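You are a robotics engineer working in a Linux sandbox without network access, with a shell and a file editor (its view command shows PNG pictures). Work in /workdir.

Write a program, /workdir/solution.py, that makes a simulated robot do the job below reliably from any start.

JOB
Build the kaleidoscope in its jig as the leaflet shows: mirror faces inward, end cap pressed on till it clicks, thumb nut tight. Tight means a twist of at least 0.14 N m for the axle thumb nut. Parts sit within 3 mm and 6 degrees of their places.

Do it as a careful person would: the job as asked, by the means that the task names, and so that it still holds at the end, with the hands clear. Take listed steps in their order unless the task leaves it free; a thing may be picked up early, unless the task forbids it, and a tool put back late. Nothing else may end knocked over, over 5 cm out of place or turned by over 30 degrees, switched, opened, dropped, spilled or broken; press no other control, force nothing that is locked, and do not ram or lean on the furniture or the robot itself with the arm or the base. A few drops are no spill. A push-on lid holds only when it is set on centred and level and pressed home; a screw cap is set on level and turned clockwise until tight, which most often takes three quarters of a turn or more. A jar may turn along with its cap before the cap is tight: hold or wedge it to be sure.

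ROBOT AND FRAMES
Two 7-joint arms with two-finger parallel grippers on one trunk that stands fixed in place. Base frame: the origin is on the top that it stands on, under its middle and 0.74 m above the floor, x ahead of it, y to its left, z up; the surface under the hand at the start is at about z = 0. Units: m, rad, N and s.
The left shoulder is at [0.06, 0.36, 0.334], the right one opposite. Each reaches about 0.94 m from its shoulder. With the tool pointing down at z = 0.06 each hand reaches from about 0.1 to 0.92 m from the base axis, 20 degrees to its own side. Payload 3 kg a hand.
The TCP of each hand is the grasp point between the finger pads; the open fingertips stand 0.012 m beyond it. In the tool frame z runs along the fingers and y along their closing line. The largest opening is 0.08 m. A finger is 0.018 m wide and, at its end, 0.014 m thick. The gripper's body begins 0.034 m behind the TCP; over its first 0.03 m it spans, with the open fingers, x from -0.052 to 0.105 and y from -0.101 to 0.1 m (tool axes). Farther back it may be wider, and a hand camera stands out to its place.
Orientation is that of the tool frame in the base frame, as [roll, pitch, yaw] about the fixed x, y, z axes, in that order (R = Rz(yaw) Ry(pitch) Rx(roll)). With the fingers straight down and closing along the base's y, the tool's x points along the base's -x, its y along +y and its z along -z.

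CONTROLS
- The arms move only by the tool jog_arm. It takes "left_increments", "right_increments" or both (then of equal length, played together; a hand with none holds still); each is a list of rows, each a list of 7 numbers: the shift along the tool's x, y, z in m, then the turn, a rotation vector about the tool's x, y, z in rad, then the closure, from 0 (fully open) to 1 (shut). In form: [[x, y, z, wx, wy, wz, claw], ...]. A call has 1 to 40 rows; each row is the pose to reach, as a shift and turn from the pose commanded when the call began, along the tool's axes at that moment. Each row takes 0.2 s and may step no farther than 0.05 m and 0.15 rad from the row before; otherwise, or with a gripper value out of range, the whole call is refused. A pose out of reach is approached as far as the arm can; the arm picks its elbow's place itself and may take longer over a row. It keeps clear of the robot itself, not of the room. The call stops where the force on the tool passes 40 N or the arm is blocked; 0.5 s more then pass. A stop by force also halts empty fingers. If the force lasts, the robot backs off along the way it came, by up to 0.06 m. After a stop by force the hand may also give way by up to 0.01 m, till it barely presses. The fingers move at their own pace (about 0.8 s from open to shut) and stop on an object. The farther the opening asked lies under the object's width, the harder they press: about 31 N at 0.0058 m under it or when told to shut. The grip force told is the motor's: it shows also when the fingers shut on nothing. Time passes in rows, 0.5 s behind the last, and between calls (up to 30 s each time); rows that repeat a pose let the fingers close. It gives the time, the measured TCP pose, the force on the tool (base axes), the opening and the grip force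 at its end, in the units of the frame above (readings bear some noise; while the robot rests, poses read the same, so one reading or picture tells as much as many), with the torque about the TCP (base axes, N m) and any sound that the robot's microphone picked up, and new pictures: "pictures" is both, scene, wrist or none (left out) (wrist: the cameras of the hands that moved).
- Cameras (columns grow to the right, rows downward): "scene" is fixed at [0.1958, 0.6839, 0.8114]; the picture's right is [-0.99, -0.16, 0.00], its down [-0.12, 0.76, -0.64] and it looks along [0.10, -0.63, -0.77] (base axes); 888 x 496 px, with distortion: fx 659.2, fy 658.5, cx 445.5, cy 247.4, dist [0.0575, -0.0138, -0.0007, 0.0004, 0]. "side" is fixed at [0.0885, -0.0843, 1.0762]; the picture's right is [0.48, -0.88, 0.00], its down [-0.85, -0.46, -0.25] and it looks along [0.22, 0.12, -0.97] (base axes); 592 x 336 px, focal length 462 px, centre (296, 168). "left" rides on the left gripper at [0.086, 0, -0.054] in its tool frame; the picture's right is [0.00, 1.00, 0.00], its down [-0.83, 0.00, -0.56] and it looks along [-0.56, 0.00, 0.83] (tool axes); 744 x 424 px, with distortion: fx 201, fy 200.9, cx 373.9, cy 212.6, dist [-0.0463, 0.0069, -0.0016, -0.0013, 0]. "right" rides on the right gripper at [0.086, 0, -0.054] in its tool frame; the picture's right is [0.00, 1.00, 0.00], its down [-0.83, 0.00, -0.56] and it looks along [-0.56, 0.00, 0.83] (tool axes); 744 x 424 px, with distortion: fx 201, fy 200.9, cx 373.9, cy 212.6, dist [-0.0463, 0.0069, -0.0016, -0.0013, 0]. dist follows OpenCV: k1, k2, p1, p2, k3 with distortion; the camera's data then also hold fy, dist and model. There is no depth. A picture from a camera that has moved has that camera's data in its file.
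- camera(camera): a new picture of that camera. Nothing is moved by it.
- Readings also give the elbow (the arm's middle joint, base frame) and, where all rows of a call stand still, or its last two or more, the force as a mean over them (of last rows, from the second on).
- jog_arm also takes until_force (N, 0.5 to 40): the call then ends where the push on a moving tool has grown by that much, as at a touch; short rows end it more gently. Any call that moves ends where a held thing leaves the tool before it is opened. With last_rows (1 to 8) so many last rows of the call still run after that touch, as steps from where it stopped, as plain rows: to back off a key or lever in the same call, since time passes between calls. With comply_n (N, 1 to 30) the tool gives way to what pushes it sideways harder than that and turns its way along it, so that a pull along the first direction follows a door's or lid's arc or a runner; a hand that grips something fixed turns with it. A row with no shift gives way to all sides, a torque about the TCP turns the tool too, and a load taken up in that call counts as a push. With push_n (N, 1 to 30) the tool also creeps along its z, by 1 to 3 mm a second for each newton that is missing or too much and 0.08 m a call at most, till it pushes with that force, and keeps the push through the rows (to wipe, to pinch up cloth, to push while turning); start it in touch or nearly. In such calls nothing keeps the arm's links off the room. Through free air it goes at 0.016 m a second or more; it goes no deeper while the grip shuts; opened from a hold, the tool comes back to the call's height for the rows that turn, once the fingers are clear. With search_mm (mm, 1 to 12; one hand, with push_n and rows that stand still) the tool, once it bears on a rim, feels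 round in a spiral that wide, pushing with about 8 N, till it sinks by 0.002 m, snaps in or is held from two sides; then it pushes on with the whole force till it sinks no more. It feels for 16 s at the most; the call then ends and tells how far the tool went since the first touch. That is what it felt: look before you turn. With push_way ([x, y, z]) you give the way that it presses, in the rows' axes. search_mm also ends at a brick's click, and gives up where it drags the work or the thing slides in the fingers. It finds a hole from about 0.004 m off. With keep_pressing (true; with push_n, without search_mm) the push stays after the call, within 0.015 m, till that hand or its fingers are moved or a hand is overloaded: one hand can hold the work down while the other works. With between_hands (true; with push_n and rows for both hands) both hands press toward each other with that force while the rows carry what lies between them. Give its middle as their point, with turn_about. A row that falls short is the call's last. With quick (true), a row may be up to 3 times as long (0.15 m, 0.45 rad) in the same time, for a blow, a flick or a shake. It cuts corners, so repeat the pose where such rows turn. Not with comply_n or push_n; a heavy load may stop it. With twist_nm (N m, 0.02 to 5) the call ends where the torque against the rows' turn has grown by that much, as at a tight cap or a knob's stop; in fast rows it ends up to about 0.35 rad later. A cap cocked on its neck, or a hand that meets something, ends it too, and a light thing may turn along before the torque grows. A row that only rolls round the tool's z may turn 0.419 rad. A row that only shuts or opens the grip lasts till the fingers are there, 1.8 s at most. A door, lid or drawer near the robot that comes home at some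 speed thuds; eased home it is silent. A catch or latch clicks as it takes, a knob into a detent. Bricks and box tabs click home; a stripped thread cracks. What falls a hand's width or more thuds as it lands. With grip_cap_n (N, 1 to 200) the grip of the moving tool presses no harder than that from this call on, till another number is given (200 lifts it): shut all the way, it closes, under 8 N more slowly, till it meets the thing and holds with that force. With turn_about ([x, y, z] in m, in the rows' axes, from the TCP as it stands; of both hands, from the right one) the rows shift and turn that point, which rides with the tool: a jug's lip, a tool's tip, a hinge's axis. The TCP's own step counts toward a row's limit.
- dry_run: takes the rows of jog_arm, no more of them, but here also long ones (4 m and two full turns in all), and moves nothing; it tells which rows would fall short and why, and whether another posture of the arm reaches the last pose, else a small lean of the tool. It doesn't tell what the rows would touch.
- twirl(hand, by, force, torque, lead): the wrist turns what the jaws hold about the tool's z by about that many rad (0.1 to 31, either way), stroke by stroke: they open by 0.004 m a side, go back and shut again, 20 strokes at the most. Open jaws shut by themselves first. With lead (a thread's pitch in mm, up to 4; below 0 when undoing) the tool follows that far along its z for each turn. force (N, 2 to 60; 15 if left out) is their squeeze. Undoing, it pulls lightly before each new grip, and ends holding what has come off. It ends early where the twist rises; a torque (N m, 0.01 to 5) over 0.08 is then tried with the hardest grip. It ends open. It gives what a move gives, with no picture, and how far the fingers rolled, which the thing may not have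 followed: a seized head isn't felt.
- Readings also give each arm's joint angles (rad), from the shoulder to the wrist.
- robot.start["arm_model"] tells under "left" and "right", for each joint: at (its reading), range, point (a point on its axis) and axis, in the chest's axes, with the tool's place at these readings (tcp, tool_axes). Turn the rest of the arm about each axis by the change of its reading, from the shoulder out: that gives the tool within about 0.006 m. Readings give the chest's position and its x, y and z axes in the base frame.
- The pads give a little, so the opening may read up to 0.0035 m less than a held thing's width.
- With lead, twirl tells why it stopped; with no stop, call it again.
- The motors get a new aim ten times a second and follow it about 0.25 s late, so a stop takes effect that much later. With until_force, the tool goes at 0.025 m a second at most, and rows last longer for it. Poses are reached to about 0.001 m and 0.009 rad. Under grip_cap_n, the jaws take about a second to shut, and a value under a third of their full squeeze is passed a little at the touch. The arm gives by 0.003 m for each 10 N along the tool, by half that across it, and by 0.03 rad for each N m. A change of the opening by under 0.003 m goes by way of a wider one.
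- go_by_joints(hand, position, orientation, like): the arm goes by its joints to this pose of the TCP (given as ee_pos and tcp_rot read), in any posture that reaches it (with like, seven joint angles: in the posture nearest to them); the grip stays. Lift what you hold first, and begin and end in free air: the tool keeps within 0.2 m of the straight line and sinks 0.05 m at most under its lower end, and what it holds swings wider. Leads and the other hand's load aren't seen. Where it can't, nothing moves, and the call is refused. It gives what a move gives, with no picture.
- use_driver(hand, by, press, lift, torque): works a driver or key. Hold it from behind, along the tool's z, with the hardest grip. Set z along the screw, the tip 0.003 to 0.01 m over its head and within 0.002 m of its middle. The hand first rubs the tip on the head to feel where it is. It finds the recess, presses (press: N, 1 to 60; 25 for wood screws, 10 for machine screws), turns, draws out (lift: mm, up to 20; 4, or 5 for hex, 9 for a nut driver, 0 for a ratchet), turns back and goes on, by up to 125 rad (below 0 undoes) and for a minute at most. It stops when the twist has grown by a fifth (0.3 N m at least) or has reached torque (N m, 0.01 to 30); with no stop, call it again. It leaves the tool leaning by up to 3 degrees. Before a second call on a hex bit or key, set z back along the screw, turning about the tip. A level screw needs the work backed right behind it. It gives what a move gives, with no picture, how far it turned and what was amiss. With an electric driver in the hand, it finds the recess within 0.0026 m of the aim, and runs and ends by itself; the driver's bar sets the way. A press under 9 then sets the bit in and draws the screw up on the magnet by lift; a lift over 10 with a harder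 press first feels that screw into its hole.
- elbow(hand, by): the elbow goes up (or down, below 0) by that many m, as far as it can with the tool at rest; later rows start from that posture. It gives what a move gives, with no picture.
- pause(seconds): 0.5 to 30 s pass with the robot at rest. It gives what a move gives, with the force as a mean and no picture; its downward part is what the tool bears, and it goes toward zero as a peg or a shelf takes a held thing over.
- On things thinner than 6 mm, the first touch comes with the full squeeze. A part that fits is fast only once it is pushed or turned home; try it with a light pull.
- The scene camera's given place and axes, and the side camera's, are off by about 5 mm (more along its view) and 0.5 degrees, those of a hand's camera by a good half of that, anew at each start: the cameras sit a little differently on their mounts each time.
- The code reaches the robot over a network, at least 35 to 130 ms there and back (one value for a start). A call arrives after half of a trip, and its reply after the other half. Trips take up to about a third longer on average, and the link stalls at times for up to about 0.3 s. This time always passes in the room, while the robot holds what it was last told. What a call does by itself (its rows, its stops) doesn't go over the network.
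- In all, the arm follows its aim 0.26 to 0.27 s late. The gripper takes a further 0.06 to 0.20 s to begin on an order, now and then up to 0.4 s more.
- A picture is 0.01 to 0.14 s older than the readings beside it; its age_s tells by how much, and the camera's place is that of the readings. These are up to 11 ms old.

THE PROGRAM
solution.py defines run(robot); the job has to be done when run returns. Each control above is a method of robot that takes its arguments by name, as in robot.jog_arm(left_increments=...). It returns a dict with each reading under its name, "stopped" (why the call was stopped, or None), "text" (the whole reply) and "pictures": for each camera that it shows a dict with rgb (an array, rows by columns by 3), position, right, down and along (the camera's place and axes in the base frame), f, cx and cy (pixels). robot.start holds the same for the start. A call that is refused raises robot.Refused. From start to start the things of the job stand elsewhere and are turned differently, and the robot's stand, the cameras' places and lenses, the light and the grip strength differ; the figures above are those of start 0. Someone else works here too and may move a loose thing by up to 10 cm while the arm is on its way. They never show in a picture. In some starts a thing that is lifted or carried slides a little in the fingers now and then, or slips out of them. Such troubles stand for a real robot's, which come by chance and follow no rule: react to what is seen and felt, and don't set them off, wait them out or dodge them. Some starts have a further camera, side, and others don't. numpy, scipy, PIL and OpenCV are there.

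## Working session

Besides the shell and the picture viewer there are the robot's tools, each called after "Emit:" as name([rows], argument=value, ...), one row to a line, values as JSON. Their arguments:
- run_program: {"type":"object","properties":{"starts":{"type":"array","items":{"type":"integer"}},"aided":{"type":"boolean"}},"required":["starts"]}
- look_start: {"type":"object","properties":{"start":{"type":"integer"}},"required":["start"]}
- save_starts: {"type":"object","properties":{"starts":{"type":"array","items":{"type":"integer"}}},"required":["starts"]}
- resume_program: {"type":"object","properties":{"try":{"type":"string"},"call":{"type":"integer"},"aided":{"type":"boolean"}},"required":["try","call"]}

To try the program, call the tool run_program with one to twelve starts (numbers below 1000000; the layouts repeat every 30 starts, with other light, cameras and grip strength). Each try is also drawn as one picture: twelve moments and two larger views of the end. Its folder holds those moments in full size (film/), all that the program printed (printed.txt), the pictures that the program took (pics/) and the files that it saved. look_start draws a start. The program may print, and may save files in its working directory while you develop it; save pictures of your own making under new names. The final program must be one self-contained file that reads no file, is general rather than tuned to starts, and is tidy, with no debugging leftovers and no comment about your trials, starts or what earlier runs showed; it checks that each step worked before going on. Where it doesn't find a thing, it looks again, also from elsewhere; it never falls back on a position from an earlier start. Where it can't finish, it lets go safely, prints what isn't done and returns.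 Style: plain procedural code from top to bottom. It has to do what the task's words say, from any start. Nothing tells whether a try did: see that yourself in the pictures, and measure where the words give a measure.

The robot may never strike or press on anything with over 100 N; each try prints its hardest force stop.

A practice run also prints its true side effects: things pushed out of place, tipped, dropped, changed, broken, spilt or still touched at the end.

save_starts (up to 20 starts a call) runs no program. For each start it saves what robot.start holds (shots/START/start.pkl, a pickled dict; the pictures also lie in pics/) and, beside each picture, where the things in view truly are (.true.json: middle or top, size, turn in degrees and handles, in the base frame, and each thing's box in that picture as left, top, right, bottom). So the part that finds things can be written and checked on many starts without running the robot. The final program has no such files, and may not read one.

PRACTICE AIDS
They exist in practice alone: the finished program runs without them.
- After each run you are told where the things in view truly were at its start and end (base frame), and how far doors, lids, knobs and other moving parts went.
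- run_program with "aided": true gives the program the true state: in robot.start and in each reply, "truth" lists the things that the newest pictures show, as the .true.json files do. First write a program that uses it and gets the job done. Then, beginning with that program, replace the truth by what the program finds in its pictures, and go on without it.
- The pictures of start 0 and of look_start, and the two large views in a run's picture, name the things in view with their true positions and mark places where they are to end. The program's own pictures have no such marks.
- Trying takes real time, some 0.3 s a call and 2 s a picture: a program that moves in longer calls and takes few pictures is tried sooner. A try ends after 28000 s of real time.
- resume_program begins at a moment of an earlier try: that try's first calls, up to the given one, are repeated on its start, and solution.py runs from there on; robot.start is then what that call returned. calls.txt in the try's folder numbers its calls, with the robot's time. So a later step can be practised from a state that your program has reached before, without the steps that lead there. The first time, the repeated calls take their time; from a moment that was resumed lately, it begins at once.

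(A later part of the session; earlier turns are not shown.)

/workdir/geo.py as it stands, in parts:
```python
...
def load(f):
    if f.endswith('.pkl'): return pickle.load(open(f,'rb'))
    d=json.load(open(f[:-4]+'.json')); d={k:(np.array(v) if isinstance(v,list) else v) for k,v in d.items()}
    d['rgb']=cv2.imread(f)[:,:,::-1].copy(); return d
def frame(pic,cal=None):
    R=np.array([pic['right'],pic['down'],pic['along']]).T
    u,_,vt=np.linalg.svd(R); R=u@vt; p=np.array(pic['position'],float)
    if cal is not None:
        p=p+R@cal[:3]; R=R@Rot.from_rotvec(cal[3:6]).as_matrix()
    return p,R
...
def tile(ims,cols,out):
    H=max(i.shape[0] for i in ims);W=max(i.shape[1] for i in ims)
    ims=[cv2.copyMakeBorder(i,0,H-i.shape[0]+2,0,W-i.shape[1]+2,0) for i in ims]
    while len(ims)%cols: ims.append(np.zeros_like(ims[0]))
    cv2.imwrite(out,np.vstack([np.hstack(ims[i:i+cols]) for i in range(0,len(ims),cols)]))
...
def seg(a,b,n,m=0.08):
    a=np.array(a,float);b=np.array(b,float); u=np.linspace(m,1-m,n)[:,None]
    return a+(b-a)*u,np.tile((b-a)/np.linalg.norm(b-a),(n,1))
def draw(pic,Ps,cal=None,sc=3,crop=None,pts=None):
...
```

```bash
cd /workdir; cut -c1-420 runs/023_start0/printed.txt
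```

```text
540.2 [0.639, -0.002, 0.354, 2.274, 0.002, 0.869, -0.581]
ik [[ 0.46  -0.247  0.162  2.483  0.05   0.903 -1.508]] [1.68852538e-16]
joints r [420.1 -99.9 279.8] e [ 0.1  0.1 -0.2] [ 0. -4.  0.] F [0.2, 0.3, -1.1] M [-0.02, 0.03, 0.0] w 0.03 0.0  
   t 542.3 q [0.504, -0.248, 0.119, 2.487, 0.035, 0.897, -1.496] like [ 0.46  -0.247  0.162  2.483  0.05   0.903 -1.508]
t: 542.3
left_ee_pos: [0.2987, 0.683, 0.4189]
left_tcp_rot: [-3.141, 0.002, 3.14]
left_ft_force: [-0.2, -0.6, 0.6]
left_moment: [-0.01, 0.03, 0.01]
left_grip_width: 0.08
left_finger_force: 0.1
left_joint angles: [-0.339, -0.574, -0.487, 2.337, -0.264, 1.33, -0.695]
left_elbow: [-0.0575, 0.3603, 0.6389]
right_ee_pos: [0.4201, -0.0999, 0.2798]
right_tcp_rot: [-3.138, -0.002, -1.047]
right_ft_force: [0.2, 0.3, -1.1]
right_moment: [-0.02, 0.03, 0.0]
right_grip_width: 0.03
right_finger_force: 0.0
right_joint angles: [0.504, -0.248, 0.119, 2.487, 0.035, 0.897, -1.496]
right_elbow: [0.06, -0.3513, 0.6575]
chest position: [-0.0001, 0.0001, 0.3338]
chest axes: [[1.0, -0.0001, 0.0], [0.0001, 1.0, 0.0], [0.0, 0.0, 1.0]]
ik [[ 1.07  -0.269 -0.437  2.482 -0.143  0.91  -1.359]] [2.25947466e-16]
joints r [420.2 -99.9 280.1] e [0.2 0.1 0.1] [ 0. -4. -2.] F [-0.3, -0.6, -0.1] M [-0.03, 0.01, -0.02] w 0.03 0.1  
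   t 544.1 q [1.03, -0.265, -0.398, 2.484, -0.133, 0.906, -1.365] like [ 1.07  -0.269 -0.437  2.482 -0.143  0.91  -1.359]
go r [420.2 -99.9 280.1] e [0.2 0.1 0.1] [ 0. -4. -2.] F [-0.04, 0.08, 0.04] M [-0.01, 0.0, -0.02] w 0.04 0.1  
ik [[-0.931  0.471  0.615  2.826 -2.712 -0.031 -0.785]] [7.76716781e-08]
[-1.38377089  0.09858909  0.99920524  2.90222878 -2.55788554 -0.35329626
 -0.94760565] [1.21536317e-05] -0.5498120076255018
joints r [ 264.5 -320.7  102.8] e [21.5  1.2 -3.2] [-32. -49. -31.] F [0.3, -0.2, -0.6] M [0.09, 0.0, -0.02] w 0.04 0.0 stopped (right hand): the arm was blocked (forearm on something outside); the commanded pose is now the measur {'the right forearm leant on something, up to 27 N': '', 'stops so far': 1}
   t 550.0 q [-1.265, 0.08, 0.89, 2.899, -2.423, -0.311, -1.051] like [-1.384  0.099  0.999  2.902 -2.558 -0.353 -0.948]
   truth green colour wheel [0.243, -0.295, 0.018] 57.0 17 [-0.004, 0.04]
go r [ 265.6 -320.5   98.2] e [ 22.6 -13.8  41.9] [-36. -49. -27.] F [0.5, -0.3, -0.4] M [0.03, -0.02, 0.03] w 0.04 0.1 stopped in row 2 (right hand): the arm was blocked (forearm on something outside); the commanded pose is now t {'the right forearm leant on something, up to 54 N': '', 'hardest press of base, trunk or arm so far': '47 N', 'stops so far': 2}
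go r [ 265.9 -321.4   97.5] e [ 22.9 -22.9  68. ] [-41. -51. -27.] F [0.4, -0.7, 0.9] M [0.05, -0.02, 0.02] w 0.04 0.2 stopped in row 1 (right hand): the arm was blocked (forearm on something outside); the commanded pose is now t {'the right forearm leant on something, up to 32 N': '', 'hardest press of base, trunk or arm so far': '47 N', 'stops so far': 3}
[-1.229, 0.106, 0.867, 2.89, -2.456, -0.281, -1.014]
go r [ 265.8 -321.4   97.5] e [-0.1  0.   0. ] [-2.  0. -0.] F [0.02, 0.1, -0.1] M [0.02, -0.02, -0.01] w 0.0 23.9  {'the right forearm leant on something, up to 5 N': '', 'hardest press of base, trunk or arm so far': '47 N', 'stops so far': 3}
   truth green colour wheel [0.243, -0.295, 0.018] 57.0 17 [-0.004, 0.04]
go r [ 263.1 -321.    97.3] e [20.1 -2.6  2.8] [-39. -47. -24.] F [1.0, -0.3, 0.1] M [0.01, -0.01, -0.01] w 0.0 24.0 stopped in row 2 (right hand): the arm was blocked (forearm on something outside); the commanded pose is now t {'the right forearm leant on something, up to 19 N': '', 'hardest press of base, trunk or arm so far': '47 N', 'stops so far': 4}
   truth green colour wheel [0.243, -0.295, 0.018] 57.0 17 [-0.004, 0.04]
ik [[ 0.456 -0.04   0.16   2.675  0.013  0.506 -0.966]] [1.48201769e-16]
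joints r [ 400.2 -119.8  150. ] e [0.2 0.2 0. ] [ 0. -2.  2.] F [0.0, 0.5, 0.1] M [0.06, 0.01, 0.02] w 0.0 24.0  {'the right forearm leant on something, up to 13 N': '', 'hardest press of base, trunk or arm so far': '47 N', 'stops so far': 4}
   t 560.4 q [0.387, -0.04, 0.23, 2.676, 0.016, 0.503, -0.969] like [ 0.456 -0.04   0.16   2.675  0.013  0.506 -0.966]
   truth green colour wheel [0.243, -0.295, 0.018] 57.0 17 [-0.004, 0.04]
go r [ 398.8 -121.3  250.4] e [-1.2 -1.3  0.4] [ 0. -2.  2.] F [-0.04, -0.25, 0.58] M [0.0, 0.04, 0.0] w 0.0 24.7  {'hardest press of base, trunk or arm so far': '47 N', 'stops so far': 4}
go r [345.3  71.7 250.3] e [1.6 0.5 0.3] [ 0. -2.  2.] F [-0.28, 0.86, 0.29] M [-0.01, -0.02, -0.01] w 0.0 24.2  {'hardest press of base, trunk or arm so far': '47 N', 'stops so far': 4}
   truth green colour wheel [0.243, -0.295, 0.018] 57.0 17 [-0.004, 0.04]
go r [344.1  72.4 223.3] e [0.4 1.2 0.3] [ 0. -2.  2.] F [0.26, 0.07, -0.19] M [0.0, -0.01, 0.0] w 0.0 23.6  {'hardest press of base, trunk or arm so far': '47 N', 'stops so far': 4}
 dith r [344.3  71.2 225.3] e [ 0.9  1.  -0.5] [ 0. -2.  2.] F [0.6, 0.0, 1.2] M [-0.01, 0.01, -0.03] w 0.0 24.2  {'hardest press of base, trunk or arm so far': '47 N', 'stops so far': 4}
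 fine r [343.6  69.9 223.4] e [ 0.2 -0.3  0.6] [ 0. -2.  2.] F [-0.1, 0.28, 0.08] M [0.0, -0.01, 0.01] w 0.0 24.1  {'hardest press of base, trunk or arm so far': '47 N', 'stops so far': 4}
 dith r [344.2  71.2 225.7] e [ 0.7 -0.1  0.3] [ 0. -2.  2.] F [-0.3, -0.8, -0.2] M [0.04, -0.01, 0.05] w 0.0 23.6  {'hardest press of base, trunk or arm so far': '47 N', 'stops so far': 4}
 fine r [343.9  71.4 222.9] e [0.4 0.1 0.5] [ 0. -2.  2.] F [-0.24, -0.06, -0.13] M [-0.03, 0.0, 0.0] w 0.0 24.2  {'hardest press of base, trunk or arm so far': '47 N', 'stops so far': 4}
   truth green colour wheel [0.243, -0.295, 0.018] 57.0 17 [-0.004, 0.04]
  down r [343.5  70.5 212.8] e [ 0.  -0.8 21.8] [ 0. -2.  2.] F [-0.9, 0.4, -0.9] M [-0.02, 0.02, 0.01] w 0.0 24.5 stopped in row 4 (right hand): the force on the tool changed by as much as was asked; the commanded pose now l {'hardest press of base, trunk or arm so far': '47 N', 'stops so far': 4}
   truth green colour wheel [0.243, -0.295, 0.018] 57.0 17 [-0.004, 0.04]
still r [344.8  72.2 213.1] e [1.3 1.7 0.3] [ 2.  5. -3.] F [0.23, 0.32, 4.22] M [-0.01, 0.02, -0.01] w 0.0 24.2  {'the right tool went since the first touch': [0.0012, 0.0013, 0.0003], 'hardest press of base, trunk or arm so far': '47 N', 'stops so far': 4}
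     None 588.7
  down r [345.2  72.2 212.8] e [ 0.4  0.  21.8] [0. 0. 0.] F [0.2, -0.4, 0.1] M [0.02, 0.02, 0.03] w 0.0 24.4 stopped in row 2 (right hand): the force on the tool changed by as much as was asked; the commanded pose now l {'hardest press of base, trunk or arm so far': '47 N', 'stops so far': 4}
   truth green colour wheel [0.243, -0.295, 0.018] 57.0 17 [-0.004, 0.04]
still r [344.6  70.4 212.8] e [-0.6 -1.8  0. ] [ -6.  -4. -11.] F [0.32, -0.24, 4.03] M [-0.02, 0.0, -0.04] w 0.0 24.1  {'the right tool went since the first touch': [0.0006, -0.0019, -0.0001], 'hardest press of base, trunk or arm so far': '47 N', 'stops so far': 4}
     None 607.0
  down r [344.4  70.8 212.9] e [-0.2  0.4 21.9] [ 2. -1.  4.] F [-0.6, -0.5, 1.2] M [-0.01, 0.03, 0.0] w 0.0 24.1 stopped in row 2 (right hand): the force on the tool changed by as much as was asked; the commanded pose now l {'hardest press of base, trunk or arm so far': '47 N', 'stops so far': 4}
   truth green colour wheel [0.243, -0.295, 0.018] 57.0 17 [-0.004, 0.04]
still r [345.1  69.4 212.9] e [ 0.7 -1.4  0. ] [  3.   5. -14.] F [-0.05, -0.09, 4.07] M [0.01, -0.03, -0.01] w 0.0 24.0  {'the right tool went since the first touch': [0.0009, -0.0017, 0.0002], 'hardest press of base, trunk or arm so far': '47 N', 'stops so far': 4}
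     None 625.2
  down r [345.5  69.2 212.6] e [ 0.4 -0.2 21.6] [ 4. -2. 12.] F [0.4, -0.5, 1.7] M [0.04, -0.02, 0.01] w 0.0 23.8 stopped in row 2 (right hand): the force on the tool changed by as much as was asked; the commanded pose now l {'hardest press of base, trunk or arm so far': '47 N', 'stops so far': 4}
   truth green colour wheel [0.243, -0.295, 0.018] 57.0 17 [-0.004, 0.039]
still r [343.9  67.9 213.1] e [-1.6 -1.3  0.5] [-7. -3. -4.] F [0.14, 0.65, 4.13] M [0.02, 0.0, -0.05] w 0.0 24.0  {'the right tool went since the first touch': [-0.0014, -0.0011, 0.0003], 'hardest press of base, trunk or arm so far': '47 N', 'stops so far': 4}
     None 643.7
go r [343.9  67.8 212.9] e [ 0.  -0.1 -0.2] [0. 0. 0.] F [-0.05, 0.07, 0.04] M [0.01, 0.02, 0.0] w 0.03 0.1  {'hardest press of base, trunk or arm so far': '47 N', 'stops so far': 4}
   truth green colour wheel [0.243, -0.295, 0.018] 57.0 17 [-0.004, 0.039]
go r [342.8  67.2 290.9] e [-1.1 -0.7 -2.2] [-0.  0. 18.] F [-0.16, -0.05, 0.31] M [-0.03, 0.0, -0.04] w 0.03 0.1  {'hardest press of base, trunk or arm so far': '47 N', 'stops so far': 4}
   truth green colour wheel [0.243, -0.295, 0.018] 57.0 17 [-0.004, 0.039]
```

```bash
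cd /workdir; python - <<'EOF'
import json,glob,numpy as np
for s in range(30):
    th={}
    for f in glob.glob(f'shots/{s}/pics/*.true.json'):
        for t in json.load(open(f))['things']: th[(t['name'],tuple(t['centre']))]=t
    b=[t for t in th.values() if 'board' in t['name']][0]; c=np.array(b['centre'])*[1,1,0]
    print(s,b['centre'],b['yaw'],[(t['name'][:20],np.round(t['centre']-c,3).tolist(),t['yaw']) for t in th.values() if 'leaflet' in t['name'] or 'barrel' in t['name'] or 'feeder' in t['name']])
EOF
python - <<'EOF'
import pickle,glob,cv2,numpy as np,sys
sys.path.insert(0,'/workdir')
from geo import *
ims=[]
for f in ['runs/021_start0/p003.pkl','runs/021_start0/p008.pkl','runs/021_start0/p012.pkl','runs/021_start0/p016.pkl']:
    p=load('/workdir/'+f); ims.append(p['rgb'][:,:,::-1])
tile(ims,2,'/workdir/v/a.png')
EOF
```

```text
0 [0.32, 0.07, 0.021] -90.0 [('kaleidoscope leaflet', [0.302, -0.047, 0.133], -88.0), ('kaleidoscope barrel', [-0.003, 0.0, 0.106], -90.0)]
1 [0.37, -0.08, 0.021] -90.0 [('kaleidoscope leaflet', [0.287, -0.023, 0.133], -89.0), ('kaleidoscope barrel', [-0.003, 0.0, 0.106], -90.0)]Traceback (most recent call last):
  File "<stdin>", line 6, in <module>
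IndexError: list index out of range
```

View /workdir/v/a.png

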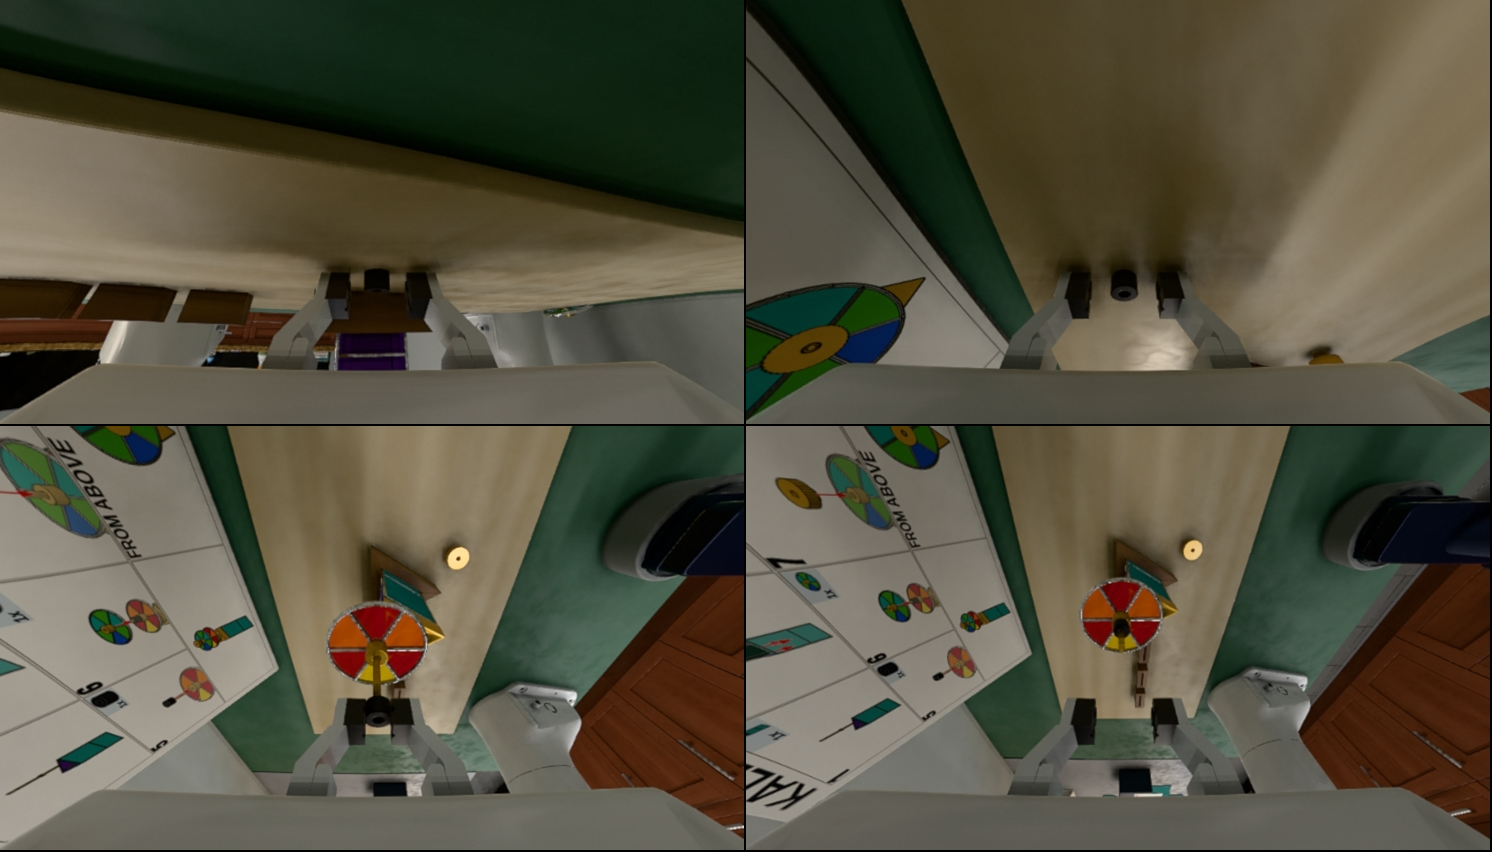

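```bash
cd /workdir; python - <<'EOF'
import json,glob,numpy as np
for s in range(30):
    th={}
    for f in glob.glob(f'shots/{s}/pics/*.true.json'):
        for t in json.load(open(f))['things']: th[(t['name'],tuple(t['centre']))]=t
    m=sorted([t['centre'] for t in th.values() if 'mirror' in t['name']],key=lambda c:c[1]); c=np.array([m[0][0]+.021,m[0][1]-.13,0])
    print(s,c.round(3),len(m),[(t['name'][-8:],np.round(t['centre']-c,3).tolist(),t['yaw']) for t in th.values() if 'leaflet' in t['name'] or 'barrel' in t['name'] or 'feeder' in t['name'] or 'board' in t['name']], len(glob.glob(f'shots/{s}/pics/*side.png')))
EOF
```

```text
0 [0.32 0.07 0.  ] 3 [(' leaflet', [0.302, -0.047, 0.133], -88.0), ('e barrel', [-0.003, 0.0, 0.106], -90.0), ('rk board', [0.0, 0.0, 0.021], -90.0)] 1
1 [ 0.37 -0.08  0.  ] 3 [(' leaflet', [0.287, -0.023, 0.133], -89.0), ('e barrel', [-0.003, 0.0, 0.106], -90.0), ('rk board', [0.0, 0.0, 0.021], -90.0)] 1
2 [ 0.37 -0.03  0.  ] 3 [(' leaflet', [0.299, -0.006, 0.133], -89.0), ('e barrel', [-0.003, 0.0, 0.106], -90.0)] 1
3 [ 0.37 -0.13  0.  ] 3 [(' leaflet', [0.303, 0.019, 0.133], -87.0), ('e barrel', [-0.003, 0.0, 0.106], -90.0), ('rk board', [0.0, 0.0, 0.021], -90.0)] 1
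4 [0.37 0.02 0.  ] 3 [(' leaflet', [0.307, -0.018, 0.133], -93.0), ('e barrel', [-0.003, 0.0, 0.106], -90.0), ('rk board', [0.0, 0.0, 0.021], -90.0)] 1
5 [ 0.32 -0.13  0.  ] 3 [(' leaflet', [0.29, 0.073, 0.133], -87.0), ('e barrel', [-0.003, 0.0, 0.106], -90.0), ('rk board', [0.0, 0.0, 0.021], -90.0)] 1
6 [ 0.37 -0.08  0.  ] 3 [(' leaflet', [0.303, 0.064, 0.133], -90.0), ('e barrel', [-0.003, 0.0, 0.106], -90.0), ('rk board', [0.0, 0.0, 0.021], -90.0)] 1
7 [ 0.37 -0.13  0.  ] 3 [('e barrel', [-0.003, 0.0, 0.106], -90.0), (' leaflet', [0.319, -0.085, 0.133], -90.0), ('rk board', [0.0, 0.0, 0.021], -90.0)] 1
8 [ 0.37 -0.08  0.  ] 3 [(' leaflet', [0.287, -0.001, 0.133], -87.0), ('e barrel', [-0.003, 0.0, 0.106], -90.0), ('rk board', [0.0, 0.0, 0.021], -90.0)] 1
9 [ 0.37 -0.08  0.  ] 3 [('e barrel', [-0.003, 0.0, 0.106], -90.0), (' leaflet', [0.291, -0.075, 0.133], -89.0), ('rk board', [0.0, 0.0, 0.021], -90.0)] 1
10 [0.32 0.02 0.  ] 3 [(' leaflet', [0.287, 0.078, 0.133], -91.0), ('e barrel', [-0.003, 0.0, 0.106], -90.0), ('rk board', [0.0, 0.0, 0.021], -90.0), ('l feeder', [-0.034, 0.73, 0.038], -90.0)] 1
11 [0.32 0.07 0.  ] 3 [(' leaflet', [0.3, -0.062, 0.133], -92.0), ('e barrel', [-0.003, 0.0, 0.106], -90.0), ('rk board', [0.0, 0.0, 0.021], -90.0)] 1
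12 [ 0.37 -0.08  0.  ] 3 [(' leaflet', [0.292, 0.103, 0.133], -91.0), ('e barrel', [-0.003, 0.0, 0.106], -90.0), ('rk board', [0.0, 0.0, 0.021], -90.0)] 1
13 [ 0.37 -0.13  0.  ] 3 [(' leaflet', [0.31, 0.095, 0.133], -88.0), ('e barrel', [-0.003, 0.0, 0.106], -90.0), ('rk board', [0.0, 0.0, 0.021], -90.0)] 1
14 [ 0.37 -0.08  0.  ] 3 [('e barrel', [-0.003, 0.0, 0.106], -90.0), (' leaflet', [0.318, 0.062, 0.133], -90.0), ('rk board', [0.0, 0.0, 0.021], -90.0)] 1
15 [ 0.32 -0.13  0.  ] 3 [('e barrel', [-0.003, 0.0, 0.106], -90.0), (' leaflet', [0.298, 0.075, 0.133], -95.0), ('rk board', [0.0, 0.0, 0.021], -90.0)] 1
16 [ 0.32 -0.03  0.  ] 3 [(' leaflet', [0.289, -0.006, 0.133], -92.0), ('e barrel', [-0.003, 0.0, 0.106], -90.0), ('rk board', [0.0, 0.0, 0.021], -90.0)] 1
17 [ 0.37 -0.08  0.  ] 3 [(' leaflet', [0.303, -0.009, 0.133], -86.0), ('e barrel', [-0.003, 0.0, 0.106], -90.0), ('rk board', [0.0, 0.0, 0.021], -90.0)] 1
18 [ 0.37 -0.08  0.  ] 3 [('e barrel', [-0.003, 0.0, 0.106], -90.0), (' leaflet', [0.299, -0.039, 0.133], -92.0), ('rk board', [0.0, 0.0, 0.021], -90.0)] 1
19 [0.37 0.02 0.  ] 3 [(' leaflet', [0.295, -0.04, 0.133], -89.0)] 1
20 [ 0.32 -0.13  0.  ] 3 [(' leaflet', [0.298, 0.005, 0.133], -92.0), ('e barrel', [-0.003, 0.0, 0.106], -90.0)] 1
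21 [ 0.37 -0.13  0.  ] 3 [(' leaflet', [0.294, 0.012, 0.133], -89.0), ('e barrel', [-0.003, 0.0, 0.106], -90.0), ('rk board', [0.0, 0.0, 0.021], -90.0)] 1
22 [ 0.32 -0.03  0.  ] 3 [(' leaflet', [0.301, -0.022, 0.133], -92.0), ('e barrel', [-0.003, 0.0, 0.106], -90.0), ('rk board', [0.0, 0.0, 0.021], -90.0)] 1
23 [0.32 0.02 0.  ] 3 [('e barrel', [-0.003, 0.0, 0.106], -90.0), (' leaflet', [0.302, 0.075, 0.133], -95.0), ('rk board', [0.0, 0.0, 0.021], -90.0)] 1
24 [ 0.32 -0.03  0.  ] 3 [(' leaflet', [0.315, 0.012, 0.133], -91.0)] 1
25 [0.37 0.02 0.  ] 3 [(' leaflet', [0.305, -0.056, 0.133], -91.0), ('e barrel', [-0.003, 0.0, 0.106], -90.0)] 1
26 [ 0.37 -0.08  0.  ] 3 [(' leaflet', [0.309, 0.0, 0.133], -90.0), ('e barrel', [-0.003, 0.0, 0.106], -90.0)] 1
27 [ 0.32 -0.03  0.  ] 3 [(' leaflet', [0.306, 0.03, 0.133], -91.0)] 1
28 [ 0.37 -0.08  0.  ] 3 [('e barrel', [-0.003, 0.0, 0.106], -90.0), (' leaflet', [0.309, 0.029, 0.133], -90.0), ('rk board', [0.0, 0.0, 0.021], -90.0)] 1
29 [ 0.37 -0.13  0.  ] 3 [('e barrel', [-0.003, 0.0, 0.106], -90.0), (' leaflet', [0.292, -0.029, 0.133], -89.0), ('rk board', [0.0, 0.0, 0.021], -90.0)] 1
```

```bash
cd /workdir; python - <<'EOF'
import pickle,glob,cv2,numpy as np,sys
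from geo import *
cal=np.load('cal0R.npy')[:6]
ims=[]
def box(x0,x1,y0,y1,z0,z1):
    P=[]
    for a in (x0,x1):
        for b in (y0,y1): P.append(seg((a,b,z0),(a,b,z1),30,0)[0])
    for z in (z0,z1):
        for a in (x0,x1): P.append(seg((a,y0,z),(a,y1,z),20,0)[0])
        for b in (y0,y1): P.append(seg((x0,b,z),(x1,b,z),20,0)[0])
    return np.vstack(P)
def circ(x,y,z,r): a=np.linspace(0,6.28,50); return np.c_[x+r*np.cos(a),y+r*np.sin(a),z+0*a]
P=np.vstack([box(-.03,.08,-.03,.03,0,.2),circ(0,0,0,.06),circ(.06,-.36,0,.09),circ(.06,.36,0,.09),circ(.06,-.36,.14,.06),circ(.06,.36,.14,.06)])
for f in ['runs/021_start0/p016.pkl','runs/021_start0/p006.pkl','runs/022_start0/p001.pkl','runs/022_start0/p003.pkl']:
    p=load(f); o,R=frame(p,cal); z=(P-o)@R; ok=z[:,2]>.4*np.hypot(z[:,0],z[:,1]); ims.append(draw(p,P[ok],cal,sc=1))
tile(ims,2,'v/a.png')
EOF
```

```text
(no output)
```

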